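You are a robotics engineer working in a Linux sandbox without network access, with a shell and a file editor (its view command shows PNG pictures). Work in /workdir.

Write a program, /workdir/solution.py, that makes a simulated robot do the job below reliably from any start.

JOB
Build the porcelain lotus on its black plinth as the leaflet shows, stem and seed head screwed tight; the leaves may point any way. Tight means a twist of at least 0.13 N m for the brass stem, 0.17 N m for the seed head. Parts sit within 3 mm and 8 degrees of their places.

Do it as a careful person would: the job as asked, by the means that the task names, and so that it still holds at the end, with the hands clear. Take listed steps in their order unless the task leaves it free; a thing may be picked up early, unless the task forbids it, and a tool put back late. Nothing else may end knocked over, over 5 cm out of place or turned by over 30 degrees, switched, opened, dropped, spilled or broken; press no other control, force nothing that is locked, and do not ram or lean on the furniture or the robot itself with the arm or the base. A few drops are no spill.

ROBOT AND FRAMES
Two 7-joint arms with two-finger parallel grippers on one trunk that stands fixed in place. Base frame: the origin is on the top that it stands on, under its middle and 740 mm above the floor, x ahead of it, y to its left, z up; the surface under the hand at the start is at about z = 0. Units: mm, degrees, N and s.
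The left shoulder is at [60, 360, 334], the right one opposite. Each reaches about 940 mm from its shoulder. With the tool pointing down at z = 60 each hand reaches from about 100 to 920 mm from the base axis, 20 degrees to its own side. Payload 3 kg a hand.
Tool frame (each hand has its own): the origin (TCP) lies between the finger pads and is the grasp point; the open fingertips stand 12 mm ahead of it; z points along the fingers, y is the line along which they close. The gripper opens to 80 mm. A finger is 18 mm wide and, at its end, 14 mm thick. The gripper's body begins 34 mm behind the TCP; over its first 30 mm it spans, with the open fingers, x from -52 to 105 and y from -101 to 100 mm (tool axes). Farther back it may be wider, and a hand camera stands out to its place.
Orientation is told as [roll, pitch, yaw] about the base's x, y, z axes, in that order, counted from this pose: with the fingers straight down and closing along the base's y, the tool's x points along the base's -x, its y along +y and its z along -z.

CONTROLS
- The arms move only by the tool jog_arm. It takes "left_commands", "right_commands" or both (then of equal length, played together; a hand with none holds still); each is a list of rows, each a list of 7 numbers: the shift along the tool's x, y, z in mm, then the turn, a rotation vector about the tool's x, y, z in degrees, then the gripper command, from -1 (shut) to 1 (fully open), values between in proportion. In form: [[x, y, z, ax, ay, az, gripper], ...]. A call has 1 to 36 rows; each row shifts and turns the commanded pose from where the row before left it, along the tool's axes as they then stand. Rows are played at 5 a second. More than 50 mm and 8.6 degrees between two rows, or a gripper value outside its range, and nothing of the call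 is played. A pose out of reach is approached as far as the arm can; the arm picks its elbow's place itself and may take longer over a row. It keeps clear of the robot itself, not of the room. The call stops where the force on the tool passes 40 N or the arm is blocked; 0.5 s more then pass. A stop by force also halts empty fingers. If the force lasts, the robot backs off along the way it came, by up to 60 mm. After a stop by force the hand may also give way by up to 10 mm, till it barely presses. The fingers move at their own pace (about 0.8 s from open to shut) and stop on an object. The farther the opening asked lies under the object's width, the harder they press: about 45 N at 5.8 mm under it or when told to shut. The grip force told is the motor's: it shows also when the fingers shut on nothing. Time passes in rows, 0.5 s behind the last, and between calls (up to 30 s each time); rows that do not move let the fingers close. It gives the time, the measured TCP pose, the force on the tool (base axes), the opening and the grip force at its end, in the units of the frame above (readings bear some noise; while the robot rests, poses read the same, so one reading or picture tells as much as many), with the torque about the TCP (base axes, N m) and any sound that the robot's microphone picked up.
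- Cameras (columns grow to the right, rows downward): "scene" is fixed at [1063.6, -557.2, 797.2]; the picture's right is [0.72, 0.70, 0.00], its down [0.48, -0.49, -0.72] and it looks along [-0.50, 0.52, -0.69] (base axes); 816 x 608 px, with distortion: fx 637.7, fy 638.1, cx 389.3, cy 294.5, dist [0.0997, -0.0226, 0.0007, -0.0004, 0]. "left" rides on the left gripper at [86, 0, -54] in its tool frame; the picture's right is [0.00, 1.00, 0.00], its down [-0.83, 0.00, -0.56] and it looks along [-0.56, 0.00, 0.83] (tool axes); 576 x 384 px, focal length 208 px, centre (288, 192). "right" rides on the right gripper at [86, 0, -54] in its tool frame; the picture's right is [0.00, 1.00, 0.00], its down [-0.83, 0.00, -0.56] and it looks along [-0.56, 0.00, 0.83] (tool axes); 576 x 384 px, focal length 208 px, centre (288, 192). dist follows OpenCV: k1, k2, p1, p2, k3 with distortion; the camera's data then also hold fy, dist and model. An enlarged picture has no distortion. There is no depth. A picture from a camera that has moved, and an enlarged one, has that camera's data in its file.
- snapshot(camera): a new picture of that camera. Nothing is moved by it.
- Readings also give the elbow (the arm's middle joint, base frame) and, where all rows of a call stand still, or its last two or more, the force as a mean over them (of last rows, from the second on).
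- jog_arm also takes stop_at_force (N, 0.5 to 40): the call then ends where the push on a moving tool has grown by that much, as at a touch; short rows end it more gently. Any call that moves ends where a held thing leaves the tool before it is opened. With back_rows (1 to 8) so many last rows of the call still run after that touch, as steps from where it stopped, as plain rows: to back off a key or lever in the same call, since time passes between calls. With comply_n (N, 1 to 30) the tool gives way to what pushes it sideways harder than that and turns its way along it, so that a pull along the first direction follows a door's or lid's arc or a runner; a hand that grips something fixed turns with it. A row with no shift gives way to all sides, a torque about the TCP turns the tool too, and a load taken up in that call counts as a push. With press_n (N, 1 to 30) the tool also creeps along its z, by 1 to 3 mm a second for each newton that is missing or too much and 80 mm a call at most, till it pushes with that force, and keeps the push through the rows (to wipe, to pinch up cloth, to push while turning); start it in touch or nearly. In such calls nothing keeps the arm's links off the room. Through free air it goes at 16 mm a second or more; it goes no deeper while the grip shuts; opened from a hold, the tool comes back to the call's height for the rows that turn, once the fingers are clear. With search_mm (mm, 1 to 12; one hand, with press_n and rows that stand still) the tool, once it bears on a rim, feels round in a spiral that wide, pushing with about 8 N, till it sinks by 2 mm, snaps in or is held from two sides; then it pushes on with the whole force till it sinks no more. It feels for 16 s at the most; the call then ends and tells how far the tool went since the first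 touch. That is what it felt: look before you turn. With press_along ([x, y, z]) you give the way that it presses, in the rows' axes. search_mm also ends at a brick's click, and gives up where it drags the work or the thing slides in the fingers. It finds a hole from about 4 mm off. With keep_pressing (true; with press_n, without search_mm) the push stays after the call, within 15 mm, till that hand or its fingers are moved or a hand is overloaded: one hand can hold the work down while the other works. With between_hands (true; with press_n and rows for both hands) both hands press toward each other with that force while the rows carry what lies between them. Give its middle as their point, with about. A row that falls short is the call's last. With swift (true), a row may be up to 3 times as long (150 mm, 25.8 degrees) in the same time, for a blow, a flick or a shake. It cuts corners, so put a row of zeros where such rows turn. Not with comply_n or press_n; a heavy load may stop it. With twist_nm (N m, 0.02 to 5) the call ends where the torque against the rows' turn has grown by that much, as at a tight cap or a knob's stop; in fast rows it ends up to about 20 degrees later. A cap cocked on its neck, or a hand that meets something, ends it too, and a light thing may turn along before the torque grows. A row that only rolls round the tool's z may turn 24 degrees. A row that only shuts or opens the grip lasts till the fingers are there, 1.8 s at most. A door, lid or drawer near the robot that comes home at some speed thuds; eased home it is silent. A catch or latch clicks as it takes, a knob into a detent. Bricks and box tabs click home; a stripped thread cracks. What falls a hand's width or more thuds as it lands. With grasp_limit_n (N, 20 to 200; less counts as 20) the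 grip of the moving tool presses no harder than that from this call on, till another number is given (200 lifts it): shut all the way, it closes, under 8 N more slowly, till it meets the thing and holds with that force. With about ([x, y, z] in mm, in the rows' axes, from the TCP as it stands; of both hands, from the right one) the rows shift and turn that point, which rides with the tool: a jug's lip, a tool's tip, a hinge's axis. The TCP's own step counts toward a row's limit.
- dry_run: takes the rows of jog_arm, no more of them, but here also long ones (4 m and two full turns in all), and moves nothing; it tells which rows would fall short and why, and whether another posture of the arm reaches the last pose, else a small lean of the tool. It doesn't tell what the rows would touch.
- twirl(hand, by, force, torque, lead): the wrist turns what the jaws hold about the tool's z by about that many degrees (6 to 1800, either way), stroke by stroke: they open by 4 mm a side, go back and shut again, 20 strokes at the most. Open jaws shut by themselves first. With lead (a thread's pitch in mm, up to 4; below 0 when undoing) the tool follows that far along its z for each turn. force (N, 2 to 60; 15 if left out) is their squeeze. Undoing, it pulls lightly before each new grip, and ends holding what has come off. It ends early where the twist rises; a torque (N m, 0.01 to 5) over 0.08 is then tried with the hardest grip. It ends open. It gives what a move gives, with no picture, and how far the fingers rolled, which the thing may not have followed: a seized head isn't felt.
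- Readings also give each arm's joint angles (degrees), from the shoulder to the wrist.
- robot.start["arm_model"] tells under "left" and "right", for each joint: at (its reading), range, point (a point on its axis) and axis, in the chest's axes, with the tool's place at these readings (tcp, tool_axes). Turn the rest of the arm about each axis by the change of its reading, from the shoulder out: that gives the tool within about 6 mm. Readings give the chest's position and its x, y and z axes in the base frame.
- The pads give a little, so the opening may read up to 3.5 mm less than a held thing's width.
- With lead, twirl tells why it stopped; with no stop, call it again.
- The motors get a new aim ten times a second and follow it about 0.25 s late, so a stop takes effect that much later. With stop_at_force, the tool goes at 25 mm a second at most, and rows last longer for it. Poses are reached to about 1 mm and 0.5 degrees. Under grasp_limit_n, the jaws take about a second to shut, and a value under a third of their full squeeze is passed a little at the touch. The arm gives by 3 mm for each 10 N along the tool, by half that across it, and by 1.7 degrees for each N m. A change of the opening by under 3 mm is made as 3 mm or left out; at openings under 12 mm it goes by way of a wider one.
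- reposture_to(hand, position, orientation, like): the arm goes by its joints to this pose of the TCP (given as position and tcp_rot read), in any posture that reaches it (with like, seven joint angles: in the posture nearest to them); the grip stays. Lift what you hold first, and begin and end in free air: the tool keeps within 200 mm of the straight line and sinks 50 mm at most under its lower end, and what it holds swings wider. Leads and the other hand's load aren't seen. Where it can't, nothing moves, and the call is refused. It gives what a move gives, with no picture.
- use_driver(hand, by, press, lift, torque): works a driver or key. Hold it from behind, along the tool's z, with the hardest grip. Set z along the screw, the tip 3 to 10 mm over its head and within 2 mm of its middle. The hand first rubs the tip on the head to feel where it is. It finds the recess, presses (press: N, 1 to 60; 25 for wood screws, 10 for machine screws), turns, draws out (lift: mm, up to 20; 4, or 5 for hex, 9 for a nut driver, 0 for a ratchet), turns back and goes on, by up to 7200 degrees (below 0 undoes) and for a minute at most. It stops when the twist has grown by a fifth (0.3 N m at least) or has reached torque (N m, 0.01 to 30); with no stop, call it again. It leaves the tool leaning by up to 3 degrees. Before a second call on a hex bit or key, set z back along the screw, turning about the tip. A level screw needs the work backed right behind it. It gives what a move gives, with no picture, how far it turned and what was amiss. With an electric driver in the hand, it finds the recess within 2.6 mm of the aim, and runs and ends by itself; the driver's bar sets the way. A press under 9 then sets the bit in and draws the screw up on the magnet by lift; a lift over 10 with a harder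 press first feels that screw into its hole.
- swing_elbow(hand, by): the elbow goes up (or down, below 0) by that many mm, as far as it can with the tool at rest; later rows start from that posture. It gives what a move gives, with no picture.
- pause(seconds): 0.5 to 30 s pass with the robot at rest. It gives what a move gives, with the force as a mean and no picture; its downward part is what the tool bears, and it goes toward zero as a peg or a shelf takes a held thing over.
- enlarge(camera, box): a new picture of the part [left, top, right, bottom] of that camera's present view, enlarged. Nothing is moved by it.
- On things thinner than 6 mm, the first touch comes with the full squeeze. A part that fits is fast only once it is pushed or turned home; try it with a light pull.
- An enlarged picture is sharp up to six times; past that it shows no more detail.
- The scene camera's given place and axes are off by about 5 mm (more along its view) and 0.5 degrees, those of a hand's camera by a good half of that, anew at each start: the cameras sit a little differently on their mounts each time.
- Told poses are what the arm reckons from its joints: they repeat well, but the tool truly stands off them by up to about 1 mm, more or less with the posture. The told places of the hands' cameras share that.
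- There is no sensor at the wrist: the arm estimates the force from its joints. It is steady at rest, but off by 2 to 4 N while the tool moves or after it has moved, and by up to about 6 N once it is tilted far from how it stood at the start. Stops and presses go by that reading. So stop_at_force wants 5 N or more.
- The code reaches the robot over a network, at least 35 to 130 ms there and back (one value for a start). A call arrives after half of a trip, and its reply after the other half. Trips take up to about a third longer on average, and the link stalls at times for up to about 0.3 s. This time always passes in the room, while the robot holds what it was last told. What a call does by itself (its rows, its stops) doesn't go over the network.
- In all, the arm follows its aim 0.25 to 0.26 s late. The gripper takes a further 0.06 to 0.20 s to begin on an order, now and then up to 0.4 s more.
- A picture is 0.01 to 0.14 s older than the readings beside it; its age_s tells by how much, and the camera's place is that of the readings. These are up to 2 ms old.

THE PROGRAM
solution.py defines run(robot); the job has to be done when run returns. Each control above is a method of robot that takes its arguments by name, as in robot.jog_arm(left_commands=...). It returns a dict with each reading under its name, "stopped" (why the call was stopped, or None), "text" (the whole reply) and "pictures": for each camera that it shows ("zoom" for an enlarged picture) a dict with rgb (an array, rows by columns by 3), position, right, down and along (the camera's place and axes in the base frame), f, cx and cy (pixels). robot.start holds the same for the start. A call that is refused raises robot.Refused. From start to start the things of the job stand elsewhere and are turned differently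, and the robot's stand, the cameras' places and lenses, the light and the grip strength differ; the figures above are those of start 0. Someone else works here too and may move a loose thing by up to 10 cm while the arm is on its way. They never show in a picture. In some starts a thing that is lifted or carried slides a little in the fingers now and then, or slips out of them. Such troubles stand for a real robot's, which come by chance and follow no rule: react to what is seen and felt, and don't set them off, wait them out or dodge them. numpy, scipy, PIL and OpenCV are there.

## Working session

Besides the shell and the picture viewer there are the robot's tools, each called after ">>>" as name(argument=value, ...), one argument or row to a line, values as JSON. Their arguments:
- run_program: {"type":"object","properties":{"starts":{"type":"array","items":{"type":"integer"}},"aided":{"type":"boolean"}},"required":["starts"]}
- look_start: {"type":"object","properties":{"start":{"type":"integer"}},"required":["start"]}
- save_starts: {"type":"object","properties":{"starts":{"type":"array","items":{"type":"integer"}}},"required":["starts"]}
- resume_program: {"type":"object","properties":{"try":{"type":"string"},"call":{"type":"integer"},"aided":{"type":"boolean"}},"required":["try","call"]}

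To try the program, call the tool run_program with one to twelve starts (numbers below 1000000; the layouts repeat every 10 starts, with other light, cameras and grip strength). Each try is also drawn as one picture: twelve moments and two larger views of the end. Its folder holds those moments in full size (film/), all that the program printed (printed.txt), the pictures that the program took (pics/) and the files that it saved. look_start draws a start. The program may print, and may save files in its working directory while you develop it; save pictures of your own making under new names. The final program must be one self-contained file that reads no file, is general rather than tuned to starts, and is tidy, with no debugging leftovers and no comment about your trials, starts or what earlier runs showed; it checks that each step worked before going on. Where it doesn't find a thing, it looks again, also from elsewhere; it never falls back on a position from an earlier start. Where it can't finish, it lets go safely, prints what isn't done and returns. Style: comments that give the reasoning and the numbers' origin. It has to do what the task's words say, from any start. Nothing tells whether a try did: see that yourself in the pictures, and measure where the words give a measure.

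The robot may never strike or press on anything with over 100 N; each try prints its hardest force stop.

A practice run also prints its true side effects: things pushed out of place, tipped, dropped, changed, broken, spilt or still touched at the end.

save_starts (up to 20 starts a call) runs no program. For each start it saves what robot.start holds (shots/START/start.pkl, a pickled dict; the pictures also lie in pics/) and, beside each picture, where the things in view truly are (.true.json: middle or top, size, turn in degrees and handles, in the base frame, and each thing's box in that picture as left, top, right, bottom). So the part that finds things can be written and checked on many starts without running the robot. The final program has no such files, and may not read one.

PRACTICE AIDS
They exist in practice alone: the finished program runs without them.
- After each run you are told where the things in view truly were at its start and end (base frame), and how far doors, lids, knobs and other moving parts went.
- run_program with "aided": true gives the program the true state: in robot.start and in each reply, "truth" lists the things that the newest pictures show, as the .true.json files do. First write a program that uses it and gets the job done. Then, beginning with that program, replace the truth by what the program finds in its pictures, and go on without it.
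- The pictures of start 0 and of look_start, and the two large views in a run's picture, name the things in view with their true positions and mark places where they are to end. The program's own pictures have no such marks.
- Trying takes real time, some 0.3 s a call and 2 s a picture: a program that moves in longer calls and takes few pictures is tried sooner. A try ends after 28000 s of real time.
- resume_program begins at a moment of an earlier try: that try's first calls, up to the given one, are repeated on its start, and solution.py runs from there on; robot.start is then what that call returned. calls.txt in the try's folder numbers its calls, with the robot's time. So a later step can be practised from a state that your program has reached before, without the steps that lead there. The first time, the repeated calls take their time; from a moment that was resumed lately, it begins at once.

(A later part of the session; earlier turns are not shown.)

```bash
cd /workdir/work && wc -l src/*.py && cat build.sh && cat ed.py && cat src/motion.py
```

```text
    97 src/data1.py
    97 src/dev.py
   196 src/hand.py
   585 src/job.py
   128 src/motion.py
   447 src/parts.py
   162 src/vision.py
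   149 src/x_both.py
    18 src/x_dry.py
    35 src/x_lay.py
    54 src/x_sab.py
   114 src/x_shuf.py
    42 src/x_torque.py
  2124 total
#!/bin/sh
cd /workdir/work/src
if [ "$1" = final ]; then cat motion.py vision.py parts.py hand.py job.py > ../../solution.py
else cat motion.py vision.py parts.py hand.py job.py dev.py $1 > ../../solution.py; fi
python3 -m py_compile ../../solution.py && wc -l ../../solution.py
def sub(path, a, b, n=1):
    path='/workdir/work/src/'+path+'.py' if '.' not in path else path
    s=open(path).read()
    assert s.count(a)>=1, (path, a[:60])
    assert n==0 or s.count(a)==1, ('ambiguous', path, a[:60])
    open(path,'w').write(s.replace(a,b))
def cut(path, start, end, new):
    path='/workdir/work/src/'+path+'.py'
    s=open(path).read(); a=s.index(start); b=s.index(end,a) if end else len(s)
    open(path,'w').write(s[:a]+new+s[b:])
"""Builds the porcelain lotus on its plinth, with the two hand cameras as its only eyes.

Each part goes through the same steps: it is found by its colour in a survey of the table, its
outline is fitted in two enlarged views, the hand on its side picks it up, looks how it sits in the
fingers and threads it on, and a view from the side tells whether it reached its seat. The stem and
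the seed head are then screwed down while the other hand holds the plinth. Whatever goes wrong on
the way is a Setback: the hands are cleared, and the part is looked for anew.

Lengths are in mm and angles in degrees; places and axes are in the base frame unless stated.
"""
import time
from dataclasses import dataclass
from itertools import product

import numpy as np
import cv2
from scipy.spatial.transform import Rotation

UP = np.array([0.0, 0.0, 1.0])
DOWNWARD = np.diag([-1.0, 1.0, -1.0])       # the tool's axes at roll = pitch = yaw = 0


def turn(axis, degrees):
    return Rotation.from_rotvec(np.radians(degrees) * np.asarray(axis, float)).as_matrix()


def heading(degrees):
    """The level unit vector at this angle from the base's x."""
    return np.array([np.cos(np.radians(degrees)), np.sin(np.radians(degrees)), 0.0])


def wrap(angle, period=360.0):
    return (angle + period / 2) % period - period / 2


def righting(a, b):
    """The least rotation that turns direction a into direction b."""
    axis = np.cross(a, b)
    return turn(axis / (np.linalg.norm(axis) + 1e-12), np.degrees(np.arctan2(np.linalg.norm(axis), a @ b)))


def attitude(yaw, pitch=0.0):
    """Tool axes. With pitch > 0 the hand comes in from heading(yaw), camera on top."""
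    return turn(UP, yaw) @ turn([0, 1, 0], pitch) @ DOWNWARD


class Arm:
    """Turns poses in the base frame into the rows that the robot takes, and keeps its last readings."""

    def __init__(self, robot, name):
        self.robot, self.name = robot, name
        self.side = 1 if name == 'left' else -1
        self.shoulder = np.array([60, 360 * self.side, 334])
        self.opening = 80.0
        self.read(robot.start)
        self.easy_joints = self.joints

    def read(self, reply):
        self.reply = reply
        self.p = np.array(reply[self.name + '_position'], float)
        self.R = Rotation.from_euler('xyz', reply[self.name + '_tcp_rot'], degrees=True).as_matrix() @ DOWNWARD
        self.width, self.joints = reply[self.name + '_width'], list(reply[self.name + '_joint angles'])

    def wrists(self, places, R):
        """The wrist's centre lies 207 mm behind the TCP and 88 mm from the tool's axis, toward the shoulder."""
        behind = places - 207 * R[:, 2]
        across = (self.shoulder - behind) @ R[:, :2] @ R[:, :2].T
        return behind + 88 * across / np.linalg.norm(across, axis=-1, keepdims=True)

    def commands(self, rows):
        """Adds the gripper command, which runs from -1 to 1 over the 80 mm of opening."""
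        return {self.name + '_commands': [[float(v) for v in (*row, self.opening / 40 - 1)] for row in rows]}

    def play(self, rows, **options):
        """Plays rows of shift and turn; tells whether all of them ran."""
        for i in range(0, len(rows), 36):
            self.read(self.robot.jog_arm(**self.commands(rows[i:i + 36]), **options))
            if self.reply['stopped']:
                return False
        return True

    def split(self, R):
        """Yaw and lean of the tool. The yaw is counted within the last joint's range, whose
        middle lies about 75 degrees toward the other arm."""
        x, y, z, w = Rotation.from_matrix(R @ DOWNWARD).as_quat()
        middle = -75 * self.side
        yaw = middle + wrap(2 * np.degrees(np.arctan2(z, w)) - middle)
        return yaw, Rotation.from_matrix(turn(UP, -yaw) @ R @ DOWNWARD).as_rotvec(degrees=True)

    def rows(self, poses, step, swing):
        """Straight lines through the poses (position, axes), at most `step` mm and `swing` degrees a row."""
        rows, p, R = [], self.p, self.R
        for goal_p, goal_R in poses:
            start, (yaw0, lean0), (yaw1, lean1) = p, self.split(R), self.split(goal_R)
            veer = abs(np.cross(lean0, lean1)[2]) * np.pi / 360     # a lean that changes its way adds to the yaw
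            angle = np.hypot(abs(yaw1 - yaw0) + veer, np.linalg.norm(lean1 - lean0))
            count = int(max(np.linalg.norm(goal_p - start) / step, angle / swing)) + 1
            for f in np.arange(1, count + 1) / count:
                next_p = start + f * (goal_p - start)
                next_R = turn(UP, yaw0 + f * (yaw1 - yaw0)) @ turn(lean0 + f * (lean1 - lean0), 1) @ DOWNWARD
                rows.append([*(R.T @ (next_p - p)), *Rotation.from_matrix(R.T @ next_R).as_rotvec(degrees=True)])
                p, R = next_p, next_R
        return rows

    def go(self, *poses, step=45.0, **options):
        """A row may be 50 mm and 8.6 degrees at most."""
        return self.play(self.rows(poses, step, 8), **options)

    def reaches(self, *poses):
        return 'every row is in reach' in self.robot.dry_run(**self.commands(self.rows(poses, 120, 24)))['text']

    def settle(self, p, R):
        """A long move ends about 1 mm off; short ones take most of that away."""
        for _ in range(3):
            if not self.go((p, R)):
                return False
            if np.linalg.norm(self.p - p) < 0.45:
                break
        return True

    def grip(self, opening, **options):
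        self.opening = float(np.clip(opening, 0, 80))
        self.play([[0] * 6], **options)

    def roll(self, degrees, advance=0.0):
        """Turns about the tool's z (clockwise from above) while advancing along it; 24 degrees a row at most."""
        count = int(abs(degrees) / 23.5) + 1
        return self.play([[0, 0, advance / count, 0, 0, degrees / count]] * count)
```

```bash
cd /workdir/work && cat src/job.py
```

```text
# ---------------------------------------------------------------- the job

@dataclass
class Grip:
    height: float           # of the TCP over the part's underside; the fingertips stay off its petals or stalk
    pitches: tuple          # of the hand against the part's axis, best first
    width: float            # what the jaws read on it
    opening: float          # for the approach
    force: float = 200      # no limit


PUSH = 22       # N on the plinth, which then bears more twist than the pads can give
FIRM = 32       # N; the pads then slip on the stem's foot or the seed head at about twice the twist asked for
# At a pitch of 40 degrees the stem passes the palm, so low parts can be brought near their seats.
GRIPS = {STEM: Grip(155, (0, 40), 8, 30), BEAD: Grip(17.5, (40, 25, 0), 17, 32),
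         LARGE_LEAF: Grip(17.5, (40, 25, 0), 17, 32), SMALL_LEAF: Grip(17.5, (40, 25, 0), 17, 32),
         SEPALS: Grip(17.5, (0, 20, 40), 17, 26), WIDEST: Grip(20, (0, 14, -22), 17, 25),
         WIDE: Grip(20.5, (0, 14, -22), 17, 25), NARROW: Grip(22.5, (0, 14, -22), 17, 24),
         SMALLEST: Grip(26, (0, 20, 45), 57, 70, 20),       # too tight for fingers inside: by two opposite tips
         SEED_HEAD: Grip(24, (0, 40, -22), 26, 40, FIRM)}

ORDER = (STEM, BEAD, LARGE_LEAF, BEAD, SMALL_LEAF, BEAD, SEPALS, WIDEST, WIDE, NARROW, SMALLEST, SEED_HEAD)
PETAL_YAWS = {SEPALS: 90, WIDEST: 0, WIDE: 22.5, NARROW: 90, SMALLEST: 0}      # the leaflet's view from above
DRAG = {SEPALS: 1, WIDEST: 2, WIDE: 3, NARROW: 4, SMALLEST: 5}      # degrees that the seed head takes them along
TURNS, LEAD = {STEM: 4, SEED_HEAD: 6}, 1.25        # from resting on the thread to its stop; M8
FIRST_TURN = 45     # degrees that make a thread catch, so that the part can be let go
TIP_TOP = PLINTH_TOP + STEM_LENGTH
SURE = 0.36         # a part that is there scores 0.45 to 0.9, a wrong guess about 0.25
SHOULDER = TIP_TOP - 13.5       # where the thread ends and the full rod begins
PECKS = [0.75 * np.sqrt(k) * heading(137.5 * k) for k in range(20)]     # a sunflower's spiral, 1.3 mm apart


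class Lotus:
    """The work in progress: where the plinth stands and what is on it."""

    def __init__(self, robot):
        self.hands = [Hand(robot, 'right'), Hand(robot, 'left')]
        self.plinth, self.stack = None, []      # the stack lists the parts that sit
        self.mishaps = Setback, robot.Refused

    def other(self, hand):
        return self.hands[hand is self.hands[0]]

    @property
    def level(self):
        """The height at which the next part belongs."""
        return PLINTH_TOP + sum(part.kind.height for part in self.stack)

    def wanted_yaw(self, kind):
        """The leaves point ahead, which leaves both sides free for a hand to hold the plinth."""
        return 0 if kind in LEAVES else wrap(self.plinth.yaw, 90) + PETAL_YAWS[kind] + DRAG[kind]

    def in_flower(self, points):
        """How many of these points come within 12 mm of the stem or of a part on it."""
        near, z = np.zeros(points.shape[:-1], bool), points[..., 2]
        for part in self.stack:
            kind, base = part.kind, part.place[2]
            radius = kind.size if kind in LEAVES else kind.reach
            middle = self.plinth.place + (kind.reach - radius) * heading(part.yaw)
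            within = np.hypot(points[..., 0] - middle[0], points[..., 1] - middle[1]) < radius + 12
            near |= within & (z > base - 12) & (z < base + kind.top + 12)
        return near.sum()

    # ------------------------------------------------ finding

    def fit_plinth(self, view, near):
        """Updates the plinth's pose from a view from the side, where the flower hides little of it."""
        places = near * [1, 1, 0] + grid(steps(33, 3), steps(33, 3), [0])[:, None]
        guesses = [best_pose(PLINTH.shape[::2], [view], places, spins(90, 4), 2.5)]
        if self.plinth:
            guesses.append((self.plinth.place, self.plinth.axes))
        fits = [Part(PLINTH, *refine(PLINTH.shape, [view], *guess, FLAT, UP, (4, 3, 2, 1.5, 1, 1))) for guess in guesses]
        plinth = max(fits, key=lambda fit: fit.score([view]))
        if plinth.score([view]) > 0.42:     # with one side right it scores 0.35, with two hidden 0.45
            self.plinth = plinth
        return self.plinth is plinth

    def find_plinth(self, hand, survey):
        return any(self.fit_plinth(hand.zoom(spot, 110), spot[0]) for _, spot in survey.spots(PLINTH)[:2])

    def surveys(self, lookout):
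        """What both hands see from this lookout."""
        for hand in self.hands:
            hand.to_lookout()
        surveys = {}
        for hand in self.hands:
            hand.to_lookout(lookout)
            surveys[hand] = hand.survey()
        return surveys

    def find(self, kind):
        """Such a part, the hand on its side, and that hand's survey."""
        for lookout in LOOKOUTS:
            surveys = self.surveys(lookout)
            if lookout is LOOKOUTS[0] or self.plinth is None:
                any(self.find_plinth(*pair) for pair in surveys.items())
            if self.plinth is None:
                continue
            spots = [(merit, spot, hand) for hand in self.hands for merit, spot in surveys[hand].spots(kind)
                     if (spot.mean(0) - self.plinth.place)[1] * hand.side > -20
                     and not self.on_flower(spot[0], surveys[hand].view.eye)]
            if kind in PETAL_YAWS:          # having slipped out, it may lie on the flower
                across = self.plinth.at(self.level + 22) + [[0, -45, 0], [0, 45, 0]]
                spots.append((0, across, self.hands[LOOKOUTS.index(lookout) % 2]))
            for _, spot, hand in sorted(spots, key=lambda found: -found[0]):
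                self.other(hand).to_lookout()
                views = hand.stereo(spot, kind.reach + 22 - 0.5 * kind.size * (kind in LEAVES) + 16 * (kind is STEM))
                score, part = recognise(kind, views, spot, surveys[hand].table)
                if score > SURE and (np.hypot(*(part.place - self.plinth.place)[:2]) > 12 or part.place[2] > self.level):
                    surveys[hand].note_edges(views, part)
                    return hand, part, surveys[hand]
        raise Setback(f'no {kind.name} is to be seen')

    def on_flower(self, spot, eye):
        """Whether the line of sight to this spot passes the parts that are on the stem."""
        sight = np.linspace(spot, eye, 60)
        sight = sight[sight[:, 2] < self.level]
        return len(self.stack) > 1 and np.hypot(*(sight - self.plinth.place)[:, :2].T).min() < 30

    # ------------------------------------------------ picking up

    def grasps(self, part):
        """TCP poses that hold the part so that it can go on the stem, each with a cost."""
        grip, kind = GRIPS[part.kind], part.kind
        facing = np.degrees(np.arctan2(*-part.axes[1::-1, 2]))      # the yaw at which its top is toward the camera
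        if kind is SEED_HEAD and part.tilt > 135:       # only to set it aside
            return [(0, part.at(10.5), attitude(yaw, 45)) for yaw in range(0, 360, 10)]
        if kind in (BEAD, SEED_HEAD) and part.tilt > 60:
            # The seed head is taken aslant, so that the hand clears the petals once it is upright. Along
            # a board's edge or close to the robot, only a grip that serves to set it aside may be left.
            ways = [(0, 0, 0), (0, 180, 0)] if kind is BEAD else [(0, 0, 68 - part.tilt), (0, 180, 40)]
            ways += [(250 + pitch, way, pitch) for way, pitch in [(0, 45), (180, 45), *product((90, 270), (0, 25, 45))]]
            along = {0: 22 if kind is SEED_HEAD else kind.top / 2, 90: kind.top / 2}
            return [(cost, part.at(along[way % 180]) + max(4.5, pitch / 6) * UP, attitude(facing + way, pitch))
                    for cost, way, pitch in ways]       # raised, so that the fingertips stay off the table
        if kind is STEM and part.tilt > 60:
            R = righting(-heading(facing), part.axes[:, 2]) @ attitude(facing)
            return [(abs(length - 95), part.at(length) - 4 * R[:, 2], R) for length in (95, 80, 110)]
        yaws = (part.yaw + steps(30, 10) if kind in LEAVES else           # the blade lies under the hand
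                part.yaw + np.arange(30, 360, 60) if kind is SMALLEST else np.arange(0, 360, 10))
        return [(100 * rank + 0.6 * abs(yaw - part.yaw) * (kind in LEAVES),
                 part.at(grip.height + 0.1 * abs(pitch) * (kind in PETAL_YAWS)),
                 righting(UP, part.axes[:, 2]) @ attitude(yaw, pitch))
                for rank, pitch in enumerate(grip.pitches) for yaw in yaws]

    def choose_grasp(self, hand, part, survey, avoid):
        """The grasp in reach whose way in and out is the clearest, with the wrist well inside its
        range. Near the flower that way may have to pass outward of it. The costs are weighed so
        that 100 is worth going to the next best pitch; `avoid` lists the grasps that have failed."""
        points, choices = hand_points(GRIPS[part.kind].opening), []
        radial = (part.at(part.kind.height) - self.plinth.place) * [1, 1, 0]
        distance = np.linalg.norm(radial)
        outs = [0 * UP] + [way * radial / distance for way in (55, 110) if self.stack and 12 < distance < 190]
        for (cost, p, R), out in product(self.grasps(part), outs):
            back, lifts = -60 * R[:, 2], out + np.outer([14, 70, 130], UP)
            body = p + np.array([0 * UP, back / 3, back, back + out, *lifts])[:, None] + points @ R.T
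            yaw, lean = hand.split(R)
            bearing = np.degrees(np.arctan2(*(p - hand.shoulder)[1::-1]))
            wrists = hand.wrists(np.vstack([p, np.linspace(p + back + out, aloft(p + back + out), 5)]), R)
            spans = np.linalg.norm(wrists - hand.shoulder, axis=1)
            cost += 100 * max(abs(yaw - bearing + 45 * hand.side) - 140, 0)            # joint 7: 164 either way
            cost += 100 * max(spans.max() - 680, 0) + 3 * max(235 - spans.min(), 0)    # stretched at 720, folded at 212
            cost += 20 * max(150 - np.linalg.norm(wrists - self.plinth.at(190), axis=1).min(), 0) * bool(self.stack)
            cost += 30 * max(105 - survey.from_leaflet(wrists).min(), 0)               # the forearm's end is that bulky
            cost += 3 * survey.crowding(body[:5], part).sum() + 0.2 * abs(yaw - 0.8 * lean[1] * hand.side)
            cost += 50 * self.in_flower(body) + 200 * self.in_flower(part.points + lifts[:, None]) + np.linalg.norm(out)
            cost += 300 * sum(abs(wrap(yaw - tried)) < 25 and np.linalg.norm(p - where) < 30 for where, tried in avoid)
            choices.append((cost, p, R, out))
        for _, p, R, out in sorted(choices, key=lambda choice: choice[0])[:60]:
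            before = p - 60 * R[:, 2]
            if hand.reaches((aloft(before + out), R), (before + out, R), (p, R), (aloft(p + out), R)):
                return p, R, out
        raise Setback(f'the {part.kind.name} is out of reach')

    def line_up(self, hand, part, survey, avoid):
        """Brings the open hand before the part and looks again: someone may have moved it meanwhile."""
        hand.opening, tried = GRIPS[part.kind].opening, list(avoid)
        for _ in range(3):
            hand.rise()
            p, R, out = self.choose_grasp(hand, part, survey, tried)
            avoid.append((p, hand.split(R)[0]))
            hand.come_down(p - 60 * R[:, 2], R, out)
            view = hand.zoom(part.points, 10)
            seen = from_near_by(view, part)
            if seen.score([view]) < SURE:
                break
            if seen.axes[:, 2] @ part.axes[:, 2] < 0 and part.kind is BEAD:
                seen = seen.reversed()
            if seen.axes[:, 2] @ part.axes[:, 2] > np.cos(np.radians(6)):
                turned = righting(part.axes[:, 2], seen.axes[:, 2])
                return seen, seen.place + turned @ (p - part.place), turned @ R
            part = seen
        raise Setback(f'the {part.kind.name} is no longer where it was')

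    def pick_up(self, hand, part, survey, avoid):
        """The last 35 mm are felt for, and the opening tells whether the jaws have the part."""
        kind, grip = part.kind, GRIPS[part.kind]
        seen, p, R = self.line_up(hand, part, survey, avoid)
        hand.move((p - 35 * R[:, 2], R))
        if not (hand.go((p - 3 * R[:, 2], R), stop_at_force=10) and hand.settle(p, R)):
            if kind is not STEM or seen.tilt < 60 or np.linalg.norm(hand.p - p) > BOARD + 4:
                hand.go((p - 60 * R[:, 2], R), step=20)
                raise Setback(f'something is in the way to the {kind.name}')
            seen.place = seen.place + (hand.p - p) @ R[:, 2] * R[:, 2]      # the fingertips have met what the rod lies on

        hand.grip(0, grasp_limit_n=grip.force)
        if kind in BOWLS:       # nearly shut, the fingers reach deeper into it and get more of the hub
            hand.grip(hand.width + 3.5)
            hand.go((hand.p + (grip.height - 17) * R[:, 2], R), stop_at_force=6)
            hand.grip(0)
        if abs(hand.width - grip.width) > 4:
            hand.let_go()
            raise Setback(f'the jaws did not close on the {kind.name}')
        if kind is BEAD and seen.axes[:, 2] @ R[:, 0] < -0.5:
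            seen = seen.reversed()
        hand.held, hand.source = seen.seen_from(hand.p, hand.R), (hand.p, hand.R, hand.outward)
        hand.held.place[1] -= hand.held.at(-hand.held.place @ hand.held.axes[:, 2])[1]      # the jaws centre it
        hand.move((hand.p + 14 * UP, hand.R), step=10)
        hand.rise()
        if abs(hand.held.axes[1, 2]) > 0.7 or abs(hand.pitch_needed) > 100:
            avoid.clear()       # it will lie differently
            self.set_aside(hand, seen, survey)
            raise Setback(f'the {kind.name} lay awkwardly')

    def put_back(self, hand):
        """Sets the held part down where it came from; the stem, whose peg is hard to meet, on the plinth."""
        p, R, out = hand.source
        if hand.held.kind is STEM:
            R = self.threading_axes(hand)
            p = self.plinth.at(PLINTH_TOP - 5) + [0, 33 * hand.side, 0] - R @ hand.held.place
        hand.rise()
        hand.come_down(p + (14 if out.any() else 35) * UP, R, out)
        for _ in range(3):
            if hand.go((p, R), stop_at_force=7) or 'blocked' not in hand.reply['stopped']:
                break
        hand.let_go()

    def set_aside(self, hand, part, survey):
        """Lays a part down in the open, where it can be gripped as it has to go on. The hand
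        cannot turn it right over, so what was upside down is laid on its side."""
        places = grid(np.arange(460, 581, 20), hand.side * np.arange(240, 381, 20), [BOARD + 3])
        crowding = survey.crowding(places[:, None] + grid(steps(54, 6), steps(54, 6), [0]), part)
        hand.source = places[crowding.argmin()], hand.source[1] @ turn([0, 1, 0], -70 * (part.tilt > 135)), 0 * UP
        self.put_back(hand)
< truncated lines 247-296 >
...(self, hand):
        """Touches the stud beside the foot's hole, which tells how far the stem hangs from the hand."""
        p, R = hand.p, hand.R
        hand.move((p + 6.5 * R[:, 1], R))
        if not hand.go((hand.p - 22 * UP, R), stop_at_force=7):
            hand.held.place = hand.held.at(STUD_TOP - hand.held.moved(hand.p, hand.R).place[2])
        hand.move((hand.p + 8 * UP, R), (p * [1, 1, 0] + (hand.p[2] + 8) * UP, R))

    def lowest_base(self, hand):
        """How low the held part can be brought: onto its seat, unless the stem's tip meets the
        hand or the hand meets the parts below before that."""
        kind = hand.held.kind
        if kind in TURNS:
            return self.level + TURNS[kind] * LEAD - 0.5 * (kind is SEED_HEAD)
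        body = (hand_points(hand.width) - hand.held.place) @ hand.held.axes
        radius, below = np.hypot(body[:, 0], body[:, 1]), self.stack[-1].kind
        tops = self.level + (below.top - below.height) * (below is not STEM)
        outside, overhead = body[radius > kind.size, 2].min(), body[radius < 6, 2].min(initial=TIP_TOP)
        return max(self.level, tops + 4 - outside, TIP_TOP + 4 - overhead)

    def peck(self, hand, p, R, ledge, spread):
        """Lowers the held part, whose underside is at z = 0 for the TCP place p, past this ledge. Where
        it catches there, it is lifted and tried again in a spiral. Gives the p at which it went by."""
        lowest, above = self.lowest_base(hand), ledge + 4
        for offset in PECKS:
            tried = p + spread * offset
            hand.settle(tried + above * UP, R)
            arrived = hand.go((tried + (lowest - 3 * (hand.held.kind in TURNS)) * UP, R), stop_at_force=7)
            base = hand.p[2] - p[2]
            if arrived or base < max((ledge + lowest) / 2, ledge - 7):
                return tried
            above = base + 3
            hand.move((hand.p + 3 * UP, R))
            if hand.held.kind is STEM:      # each touch swings it a little between the pads
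                p, R = self.aim(hand)

    def thread(self, hand):
        """Brings the held part down over the stud or the stem. These take it only from about 1 mm
        off, and the stem's shoulder from half that."""
        kind = hand.held.kind
        top = TIP_TOP if self.stack else STUD_TOP
        for _ in range(3):
            self.approach(hand, top)
            if kind is STEM:
                self.feel_foot(hand)
            p, R = self.aim(hand)
            passed = self.peck(hand, p, R, top, 1)
            if passed is not None and kind not in TURNS and hand.p[2] - p[2] > SHOULDER - 2.5:
                passed = self.peck(hand, passed, R, SHOULDER, 0.45)
            if passed is not None:
                return
            hand.move((hand.p * [1, 1, 0] + (p[2] + top + 12) * UP, R), step=10)
        raise Setback(f'the {kind.name} does not go on')

    def put_on(self, hand, part, survey, avoid):
        """A loose part slides the rest of its way down the stem; a threaded one is turned till it holds."""
        kind = part.kind
        self.pick_up(hand, part, survey, avoid)
        self.thread(hand)
        if kind in TURNS:
            self.plinth.place = hand.held.moved(hand.p, hand.R).place * [1, 1, 0]
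            hand.swivel(self.plinth.place, FIRST_TURN, FIRST_TURN * LEAD / 360)
        hand.let_go(5 if kind in BOWLS else 8)

    def side_view(self, hand, wanted):
        """A view of the plinth and the stem, in which heights show against the plinth."""
        R = turn([1, 0, 0], -30 * hand.side) @ attitude(0, 20)
        hand.opening = 80.0
        hand.move((self.plinth.place + [-20, 230 * hand.side, 370] - R @ hand.lens_place, R))
        return hand.zoom(np.vstack([self.plinth.points, wanted.points, self.plinth.at(TIP_TOP + 25)]), 12)

    def on_stem(self, hand, kind):
        """The pose of such a part on the stem, at its level or above, if this hand sees it there."""
        self.other(hand).to_lookout()
        view = self.side_view(hand, Part(kind, self.plinth.at(self.level), np.eye(3)))
        if not self.fit_plinth(view, self.plinth.place):
            any(self.find_plinth(*pair) for pair in self.surveys(LOOKOUTS[0]).items())
            raise Setback('the plinth is no longer where it was')
        heights = np.arange(self.level - 6, self.level + 14 if kind in TURNS else TIP_TOP, 1.5)
        places = self.plinth.place + grid(steps(1, 1), [0], heights)[:, None]
        pose = best_pose(kind.shape[::2], [view], places, spins(kind.period, 4), 1.2)
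        pose = refine(kind.shape, [view], *pose, np.eye(3)[::2], UP if kind.period else ())
        if kind in PETAL_YAWS:          # the leaves' weight tilts the loose rings by 4 degrees
            pose = refine(kind.shape, [view], *pose, np.eye(3)[::2], np.eye(3))
        if Part(kind, *pose).score([view]) > SURE:
            return Part(kind, *pose)

    def inspect(self, first, kind):
        """What one hand does not see on the stem, the other may."""
        for hand in (first, self.other(first)):
            try:
                part = self.on_stem(hand, kind)
                if part:
                    return part
            except self.mishaps as mishap:
                print(mishap)

    def turn_ring(self, hand, ring, degrees):
        """Turns a seated ring clockwise. The smallest is taken by two tips. The stem keeps the hand
        from the others' hubs, so the fingers go down on both sides of one petal and take it along."""
        kind, grip = ring.kind, GRIPS[ring.kind]
        yaw = 75 * hand.side + wrap(ring.yaw - 75 * hand.side, kind.period)
        if kind is SMALLEST:
            hand.opening = grip.opening
            hand.come_down(ring.at(grip.height + 25), attitude(yaw - 90 * hand.side))
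            hand.move((ring.at(grip.height), hand.R), stop_at_force=8)
            hand.grip(0, grasp_limit_n=grip.force)
            hand.roll(degrees)
            hand.let_go()
            return
        R = attitude(yaw, 22 * (kind is SEPALS))        # so low down, the camera has to lean away from the stem
        tip, play = ring.at(kind.top) + (kind.reach - 4) * heading(yaw), np.sign(degrees) * 80 / kind.reach     # 1.4 mm
        hand.opening = np.radians(kind.period) * kind.reach - 18        # from notch to notch, less a finger
        hand.come_down(tip + 18 * UP, R)
        hand.go((tip - UP, R), stop_at_force=6)
        hand.move((hand.p + UP, R))
        hand.swivel(ring.place, degrees + play)
        hand.swivel(ring.place, -play)
        hand.rise()

    def true_up(self, hand):
        """Sees to it that the topmost ring is turned as in the leaflet, which shows best from above."""
        kind = self.stack[-1].kind
        for _ in range(4):
            near = self.plinth.at(self.level - kind.height)
            hand.opening = 80.0
            hand.move(hand.camera_at(self.plinth.at(TRAVEL + 125), 34))
            view = hand.zoom(near + kind.top * UP, kind.reach + 10)
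            places = near + grid(steps(6, 1.5), steps(6, 1.5), [0])[:, None]
            pose = best_pose(kind.shape, [view], places, spins(kind.period, 3), 1.2)
            ring = Part(kind, *refine(kind.shape, [view], *pose, FLAT, UP))
            error = wrap(ring.yaw - self.wanted_yaw(kind), kind.period)
            if ring.score([view]) < SURE or abs(error) < 4:
                return
            self.turn_ring(hand, ring, error)
        print(f'The {kind.name} may be left turned by {error:.0f} degrees')

    # ------------------------------------------------ screwing

    def hold_plinth(self, hand):
        """The plinth is loose and would turn along. Both fingertips press on it, far apart, with the
        hand lying low under the other one: near the middle, or as near as the petals let the camera."""
        hand.opening, known = 68.0, self.plinth.place
        hand.move((self.plinth.at(210) + 150 * heading(90 * hand.side), attitude(90 * hand.side, 69)))
        if not self.fit_plinth(hand.zoom(self.plinth.points, 25), known):
            raise Setback('the plinth is no longer where it was')
        if np.linalg.norm(self.plinth.place - known) < 9:       # within what this view can tell
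            self.plinth.place = known
        yaw, near = 80 * hand.side + wrap(self.plinth.yaw - 80 * hand.side, 90), 55 if self.stack else 28
        way_in = (150, 170), (95, 80), (near, 49)       # distance from the stem and height: under the petals
        hand.move(*[(self.plinth.at(z) + r * heading(yaw), attitude(yaw, 69)) for r, z in way_in])
        hand.outward = 58 * heading(yaw) + 90 * UP      # back the same way, clear of the leaves
        hand.go((hand.p - 14 * UP, hand.R), step=1.4, stop_at_force=8)
        self.keep_pressing(hand, hand.reply)

    def keep_pressing(self, hand, reply):
        """Takes up the push on the plinth unless this reply shows it: an overload ends it."""
        for _ in range(4):
            if reply[hand.name + '_force'][2] > 0.7 * PUSH:
                return
            hand.play([[0] * 6] * 6, press_n=PUSH, press_along=[float(v) for v in -UP @ hand.R], keep_pressing=True)
            reply = hand.reply
        raise Setback('the plinth cannot be held')

    def stroke(self, hand, part, degrees, sink):
        """Grips the part from above, turns it, and looks where it then stands."""
        grip, R = GRIPS[part.kind], attitude(135 - 85 * hand.side)      # 270 degrees from joint 7's other end
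        hand.settle(part.at(grip.height), R)
        self.keep_pressing(self.other(hand), hand.reply)
        hand.grip(0, grasp_limit_n=FIRM)
        if abs(hand.width - grip.width) > 4:
            raise Setback(f'the jaws did not close on the {part.kind.name}')
        hand.roll(degrees, sink)
        hand.grip(grip.width + 14)
        hand.roll(-degrees)
        return hand.look_at(Part(part.kind, part.at(-sink), part.axes))

    def screw(self, hand, kind, height):
        """Screws the part down by this height, and then tight."""
        helper, grip, R = self.other(hand), GRIPS[kind], attitude(135 - 85 * hand.side)
        self.hold_plinth(helper)
        part = Part(kind, self.plinth.at(self.level + height), np.eye(3))
        hand.opening = grip.width + 30
        hand.move((aloft(part.place) + 10 * UP, R))
        hand.move((part.at(grip.height), R), stop_at_force=10)
        part = hand.look_at(part)
        degrees = 360 * height / LEAD + 25      # the pads lose a little on each stroke
        count = int(np.ceil(degrees / 270))
        for _ in range(count):
            part = self.stroke(hand, part, degrees / count, height / count)
        if kind is STEM:
            hand.rise()
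            self.tighten_foot(hand, part.place * [1, 1, 0], helper.split(helper.R)[0] + 180 * hand.side + 12)
        else:
            self.tighten_head(hand, part)
            hand.rise()
        self.release_plinth(helper)

    def release_plinth(self, hand):
        hand.move((hand.p + 12 * UP, hand.R))
        hand.let_go()

    def tighten_foot(self, hand, post, yaw):
        """The pads slip on the 8 mm rod at about the twist asked for; on the 24 mm foot they give more."""
        R = attitude(yaw, 68)
        p, back = post + (PLINTH_TOP + 16) * UP + 6.5 * heading(yaw), 45 * heading(yaw)
        hand.opening = 36.0
        hand.move((aloft(p + 2.7 * back), R), (p + back + 40 * UP, R), (p + back, R))
        hand.move((p + back / 20, R), stop_at_force=12)
        for _ in range(3):
            hand.settle(p, R)
            self.keep_pressing(self.other(hand), hand.reply)
            hand.grip(0, grasp_limit_n=FIRM)
            if abs(hand.width - 24) > 4:
                raise Setback("the jaws did not close on the stem's foot")
            hand.swivel(post, 24)
            hand.grip(36)
        hand.move((p, R), (p + back, R), (p + back + 40 * UP, R), (aloft(p + 2.7 * back), R))

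    def tighten_head(self, hand, head):
        """The wrist's torque is too rough a gauge. The head is tight, and the stem with it, once the
        seeds hardly follow while the pads slip round it. A stroke is shorter than the 51 degrees from
        seed to seed, so that they tell the turn, and so that the slipping does not drag the plinth."""
        for _ in range(30):
            before, head = head, self.stroke(hand, head, 40, 0)
            if wrap(before.yaw - head.yaw - 20, SEED_HEAD.period) + 20 < 8:
                return
        raise Setback('the seed head does not come tight')

    # ------------------------------------------------ the whole

    def add(self, kind):
        """Puts the next part on. After each attempt, what is seen on the stem decides how to go on."""
        hand, part, avoid = self.hands[0], None, []
        for _ in range(8):
            done = kind not in TURNS
            try:
                if part is None:
                    hand, loose, survey = self.find(kind)
                    if kind in RINGS and loose.place[2] < self.level - 40:
                        self.true_up(hand)      # only now, as a ring that slips out may turn the one below
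                    self.put_on(hand, loose, survey, avoid)
                    if kind is SEED_HEAD:
                        self.true_up(hand)
                elif kind not in TURNS:     # it hangs on the stem
                    self.put_on(hand, part, self.surveys(LOOKOUTS[0])[hand], avoid)
                if kind in TURNS:
                    height = part.place[2] - self.level + 0.5 if part else (TURNS[kind] - FIRST_TURN / 360) * LEAD
                    self.screw(hand, kind, max(height, 0))
                    done = True
            except self.mishaps as mishap:
                print(mishap)
                self.clear_hands()
            if self.plinth is None:
                break
            part = self.inspect(hand, kind)
            if done and part and abs(part.place[2] - self.level) < (2.5 if kind in TURNS else 4):
                self.stack.append(part)
                return
        raise Setback(f'the {kind.name} could not be brought to its place')

    def clear_hands(self):
        """Puts down what is held and takes both hands out of the way, whatever happens meanwhile."""
        for hand in 3 * self.hands:
            try:
                if hand.held:
                    self.put_back(hand)
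                elif hand.reply[hand.name + '_force'][2] > 0.5 * PUSH:
                    self.release_plinth(hand)
                if hand.p[2] < TRAVEL - 5:
                    hand.let_go()
                hand.to_lookout()
            except self.mishaps as mishap:
                print(mishap)

    def build(self):
        for hand in self.hands:
            hand.calibrate()
        for kind in ORDER:
            self.add(kind)


def run(robot):
    lotus = Lotus(robot)
    try:
        lotus.build()
    except lotus.mishaps as reason:
        print('Stopped:', reason)
        print('Not done:', ', '.join(kind.name for kind in ORDER[len(lotus.stack):]))
    lotus.clear_hands()
```

```bash
cd /workdir/work && sed -n 244,300p src/job.py; cat src/hand.py
```

```text
        crowding = survey.crowding(places[:, None] + grid(steps(54, 6), steps(54, 6), [0]), part)
        hand.source = places[crowding.argmin()], hand.source[1] @ turn([0, 1, 0], -70 * (part.tilt > 135)), 0 * UP
        self.put_back(hand)

    # ------------------------------------------------ threading

    def threading_axes(self, hand):
        """Tool axes that hold the part upright and turned as it is to sit. A leaning hand comes from its own side."""
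        kind = hand.held.kind
        yaw = 0.8 * hand.pitch_needed * hand.side + FIRST_TURN / 2 * (kind in TURNS)
        if kind in LEAVES or kind in PETAL_YAWS:
            yaw += wrap(self.wanted_yaw(kind) - hand.held.moved(0, hand.upright(yaw)).yaw, kind.period)
        return hand.upright(yaw)

    def aim(self, hand):
        """The tool pose that would stand the held part, as it sits now, on the table under the post."""
        hand.look_in_hand()
        R = self.threading_axes(hand)
        return self.plinth.place - R @ hand.held.place, R

    def sight_post(self, hand):
        """The foot of the upright through the stud or the stem's tip, as this hand sees it."""
        shape, base = (TIP, PLINTH_TOP * UP) if self.stack else (STUD, 0 * UP)
        view = hand.zoom(self.plinth.place + base + shape[0, 2] * UP, 22)
        places = self.plinth.place + base + grid(steps(8, 0.8), steps(8, 0.8), [0])
        place, axes = refine(shape, [view], *best_pose(shape, [view], places, LEVEL, 0.7), FLAT, reaches=(1, 1, 0.6, 0.4))
        if scores(shape, [view], place[None], LEVEL, 0.3)[0] > SURE:
            return place - base

    def approach(self, hand, top):
        """Looks at the post from 60 mm aside, where the held part does not hide it, then hovers over it."""
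        for lookout in LOOKOUTS:
            R = self.threading_axes(hand)
            yaw, stem = hand.split(R)[0], hand.held.kind is STEM
            across = stem and hand.pitch_needed > 60        # then the rod runs under the camera
            aside = self.plinth.place + 60 * heading(yaw + 40 * across)
            steep = attitude(yaw, np.clip(hand.pitch_needed, 0, 40))
            over = top + 12 + 12 * stem                     # the stem may have slid a long way
            hand.move((aloft(aside), steep), (aside + over * UP - R @ hand.held.place, steep), step=35)
            post = self.sight_post(hand)
            if post is not None:
                self.plinth.place = post
                p, R = self.aim(hand)
                hand.move((p + (top + 12) * UP, R))
                return
            hand.rise()         # the plinth may have been moved
            hand.move((np.array([500, 330 * hand.side, TRAVEL + 60]), steep))
            self.other(hand).to_lookout(lookout)
            self.find_plinth(self.other(hand), self.other(hand).survey())
            self.other(hand).to_lookout()
        raise Setback('the top of the stem is not to be seen')

    def feel_foot(self, hand):
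        """Touches the stud beside the foot's hole, which tells how far the stem hangs from the hand."""
        p, R = hand.p, hand.R
        hand.move((p + 6.5 * R[:, 1], R))
        if not hand.go((hand.p - 22 * UP, R), stop_at_force=7):


# ---------------------------------------------------------------- a hand with its camera

class Setback(Exception):
    """A step did not work."""


class OutOfReach(Setback):
    """A straight move ran into the arm's own limits."""


def hand_points(opening):
    """Points that fill the hand (tool frame), from boxes measured on its pictures."""
    w = opening / 2
    boxes = [((-9, 9), (w, w + 14), (-10, 9)), ((-9, 9), (w + 4, w + 28), (-35, -10)),      # finger
             ((-18, 18), (0, 101), (-107, -35)), ((-52, -18), (0, 17), (-81, -44)),         # palm, box on its back
             ((-40, 40), (0, 40), (-200, -107)), ((80, 108), (0, 13), (-80, -50))]          # wrist, camera
    stalk = np.linspace([29, 0, -88], [80, 0, -67], 20)
    half = np.vstack([stalk] + [grid(*[np.linspace(a, b, int((b - a) / 6) + 2) for a, b in box]) for box in boxes])
    return np.vstack([half, half * [1, -1, 1]])


TRAVEL = 255.0      # TCP height that carries any part over the stem's tip (211) and the stem over any part
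LOOKOUTS = [(500, 330, 470, 22), (400, 330, 430, 34), (600, 330, 380, 16), (480, 520, 400, 22), (480, 150, 400, 22)]


def aloft(point):
    return point + max(TRAVEL - point[2], 0) * UP


class Hand(Arm):
    """A lookout is a camera place (x, y on the hand's own side, z) and the hand's pitch. The
    first one shows that whole side of the table and is out of the other hand's way."""

    def __init__(self, robot, name):
        super().__init__(robot, name)
        self.mount = np.zeros(6)
        self.held = self.source = None      # the part in the tool's frame; the grasp that picked it up
        self.outward = np.zeros(3)          # the way out from under the flower
        told = View(robot.start['pictures'][name], self.mount)
        self.lens_place, self.lens_axes = self.R.T @ (told.eye - self.p), self.R.T @ told.axes
        self.f, self.centre = told.f, told.centre

    def play(self, rows, **options):
        complete = super().play(rows, **options)
        if self.held and (self.width < 3 or 'left the tool' in (self.reply['stopped'] or '')):
            kind, self.held = self.held.kind, None
            raise Setback(f'the {kind.name} slipped out')
        return complete

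    def move(self, *poses, **options):
        """As go, but it has to arrive. After a press, or with the arm folded up, a call may end short."""
        for _ in range(3):
            if not self.go(*poses, **options) and 'force' in self.reply['stopped']:
                break
            if np.linalg.norm(self.p - poses[-1][0]) < 4:
                return
            if not self.reply['stopped']:
                poses = poses[-1:]
        if 'out of reach' in self.reply['text']:
            raise OutOfReach(f'the {self.name} arm is at its limits')
        raise Setback(f'the {self.name} hand did not get through: {self.reply["stopped"]}')

    def escape(self, *poses, **options):
        """As move, on the way up and out. An arm that is too folded up for that goes by its joints."""
        try:
            self.move(*poses, **options)
        except OutOfReach:
            if self.p[2] < 110:     # it may sink by 50 mm on the way, and parts stand up to 53 mm high
                raise
            self.unwind()

    def unwind(self):
        """To the first lookout, in a posture like the one that the arm was handed over in."""
        x, y, z, pitch = LOOKOUTS[0]
        place = self.camera_at(np.array([x, y * self.side, z]), pitch)[0]
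        self.read(self.robot.reposture_to(hand=self.name, position=place.tolist(), orientation=[0, pitch, 0],
                                          like=self.easy_joints))

    def camera_at(self, place, pitch):
        R = attitude(0, pitch)
        return place - R @ self.lens_place, R

    def to_lookout(self, lookout=LOOKOUTS[0]):
        x, y, z, pitch = lookout
        pose = self.camera_at(np.array([x, y * self.side, z]), pitch)
        if np.linalg.norm(pose[0] - self.p) > 5:
            self.opening = 80.0
            self.escape(pose)
        if lookout is LOOKOUTS[0] and abs(self.joints[2]) > 45:     # the elbow has strayed; the forearm would sweep low
            self.unwind()

    def picture(self, box=None):
        """The camera's picture, whole or enlarged. Its told place gives the tool's pose anew."""
        time.sleep(0.4)         # the arm still creeps when a move returns
        if box is None:
            picture = self.robot.snapshot(camera=self.name)['pictures'][self.name]
        else:
            picture = self.robot.enlarge(camera=self.name, box=[int(v) for v in box])['pictures']['zoom']
        self.R = np.column_stack([picture['right'], picture['down'], picture['along']]) @ self.lens_axes.T
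        self.p = picture['position'] - self.R @ self.lens_place
        return picture

    def calibrate(self):
        """The camera sits a few mm off its told place, which is more than a bore forgives."""
        for lookout in LOOKOUTS:
            self.to_lookout(lookout)
            self.mount, score = mount_error(self.picture([144, 192, 432, 384]), self.p, self.R, self.opening)
            if score > 0.6:
                return
        raise Setback(f'the {self.name} camera does not show its fingers')

    def survey(self):
        return Survey(View(self.picture(), self.mount))

    def zoom(self, points, margin):
        """An enlarged view of these points and so many mm around them."""
        around = np.reshape(points, (-1, 1, 3)) + margin * np.vstack([np.eye(3), -np.eye(3)])
        q = ((around.reshape(-1, 3) - self.p) @ self.R - self.lens_place) @ self.lens_axes - self.mount[:3]
        pixels = self.centre + self.f * q[:, :2] / np.maximum(q[:, 2:], 1)
        low, high = pixels.min(0), pixels.max(0)
        half = np.clip(np.ceil(max((high - low) / [6, 4])), 16, 96) * np.array([3, 2])      # from 1 to 6 times
        middle = np.clip(np.round((low + high) / 2), half, [576, 384] - half)
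        return View(self.picture([*(middle - half), *(middle + half)]), self.mount)

    def stereo(self, points, margin):
        """Two views from 140 mm apart, with the fingers at travelling height. The arm cannot fold
        to bring the camera nearer than x = 340, nor stretch it more than 620 mm from the shoulder."""
        x, y, z = points.mean(0)
        views, pitch = [], np.interp(x, [290, 390], [45, 20])
        for dy in (70, -70) if self.p[1] > y else (-70, 70):
            ahead = self.shoulder[0] + np.sqrt(620 ** 2 - min(abs(y + dy - self.shoulder[1]), 550) ** 2)
            self.move(self.camera_at(np.array([np.clip(x - 50, 340, ahead), y + dy, max(TRAVEL + 95, z + 210)]), pitch))
            views.append(self.zoom(points, margin))
        return views

    def come_down(self, p, R, outward=np.zeros(3)):
        """From travelling height to this pose, straight down at `outward` from it and then inward."""
        self.move((aloft(p + outward), R))
        self.outward = outward
        self.move((p + outward, R), (p, R), step=25)

    def rise(self):
        """Up to travelling height."""
        clear, self.outward = self.p + self.outward, np.zeros(3)
        if self.p[2] < TRAVEL - 5:
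            self.escape((clear, self.R), (aloft(clear), self.R))

    def let_go(self, gap=8):
        """Opens by this much and draws back along the fingers."""
        self.held = None
        self.grip(self.width + gap)
        self.escape((self.p - 40 * self.R[:, 2], self.R), step=25)
        self.rise()

    def swivel(self, centre, degrees, advance=0.0):
        """Turns clockwise (from above) about the upright through centre, sinking by advance."""
        fractions = np.linspace(0, 1, int(abs(degrees) / 7.5) + 2)[1:]
        return self.go(*[(centre + turn(UP, -f * degrees) @ (self.p - centre) - f * advance * UP,
                          turn(UP, -f * degrees) @ self.R) for f in fractions])

    def look_in_hand(self):
        """Finds how the held part sits now: it may have slid or turned between the pads."""
        kind = self.held.kind
        shown = Part(LEAF_HUB if kind in LEAVES else kind, self.held.place, self.held.axes)     # the palm hides the blade
        view = self.zoom(shown.moved(self.p, self.R).points, 8)
        was = shown.moved(self.p, self.R)
        score, part = stem_in_hand(view, was, self.p, self.R) if kind is STEM else part_in_hand(view, was, self.R)
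        if score < 0.75 * SURE:        # the hand hides some of it
            raise Setback(f'the {kind.name} cannot be made out in the hand')
        self.held = Part(kind, part.place, part.axes).seen_from(self.p, self.R)

    def look_at(self, near):
        """The stem or the seed head between the open fingers. The stem's thread would mislead the
        fit from here, so it is left out, and the stem's height is taken as given."""
        kind, view = ROD if near.kind is STEM else near.kind, self.zoom(near.points, 8)
        places = near.place + grid(steps(9, 1), steps(9, 1), [0])[:, None]
        place, axes = best_pose(kind.shape[::2], [view], places, spins(kind.period, 4), 1.2)
        part = Part(kind, *refine(kind.shape, [view], place, axes, *((FLAT, ()) if kind is ROD else (np.eye(3), UP))))
        if part.score([view]) < SURE:
            raise Setback(f'the {kind.name} is no longer where it was')
        return Part(near.kind, part.place, part.axes)

    @property
    def pitch_needed(self):
        """The hand's pitch at which the held part stands upright."""
        return np.degrees(np.arctan2(self.held.axes[0, 2], -self.held.axes[2, 2]))

    def upright(self, yaw):
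        """Tool axes near this yaw that hold the part upright."""
        axis = self.held.axes[:, 2]
        if axis[2] < -np.cos(np.radians(1.5)):      # within what the fit can tell
            return attitude(yaw)
        R = attitude(yaw, self.pitch_needed)
        return righting(R @ axis, UP) @ R
```

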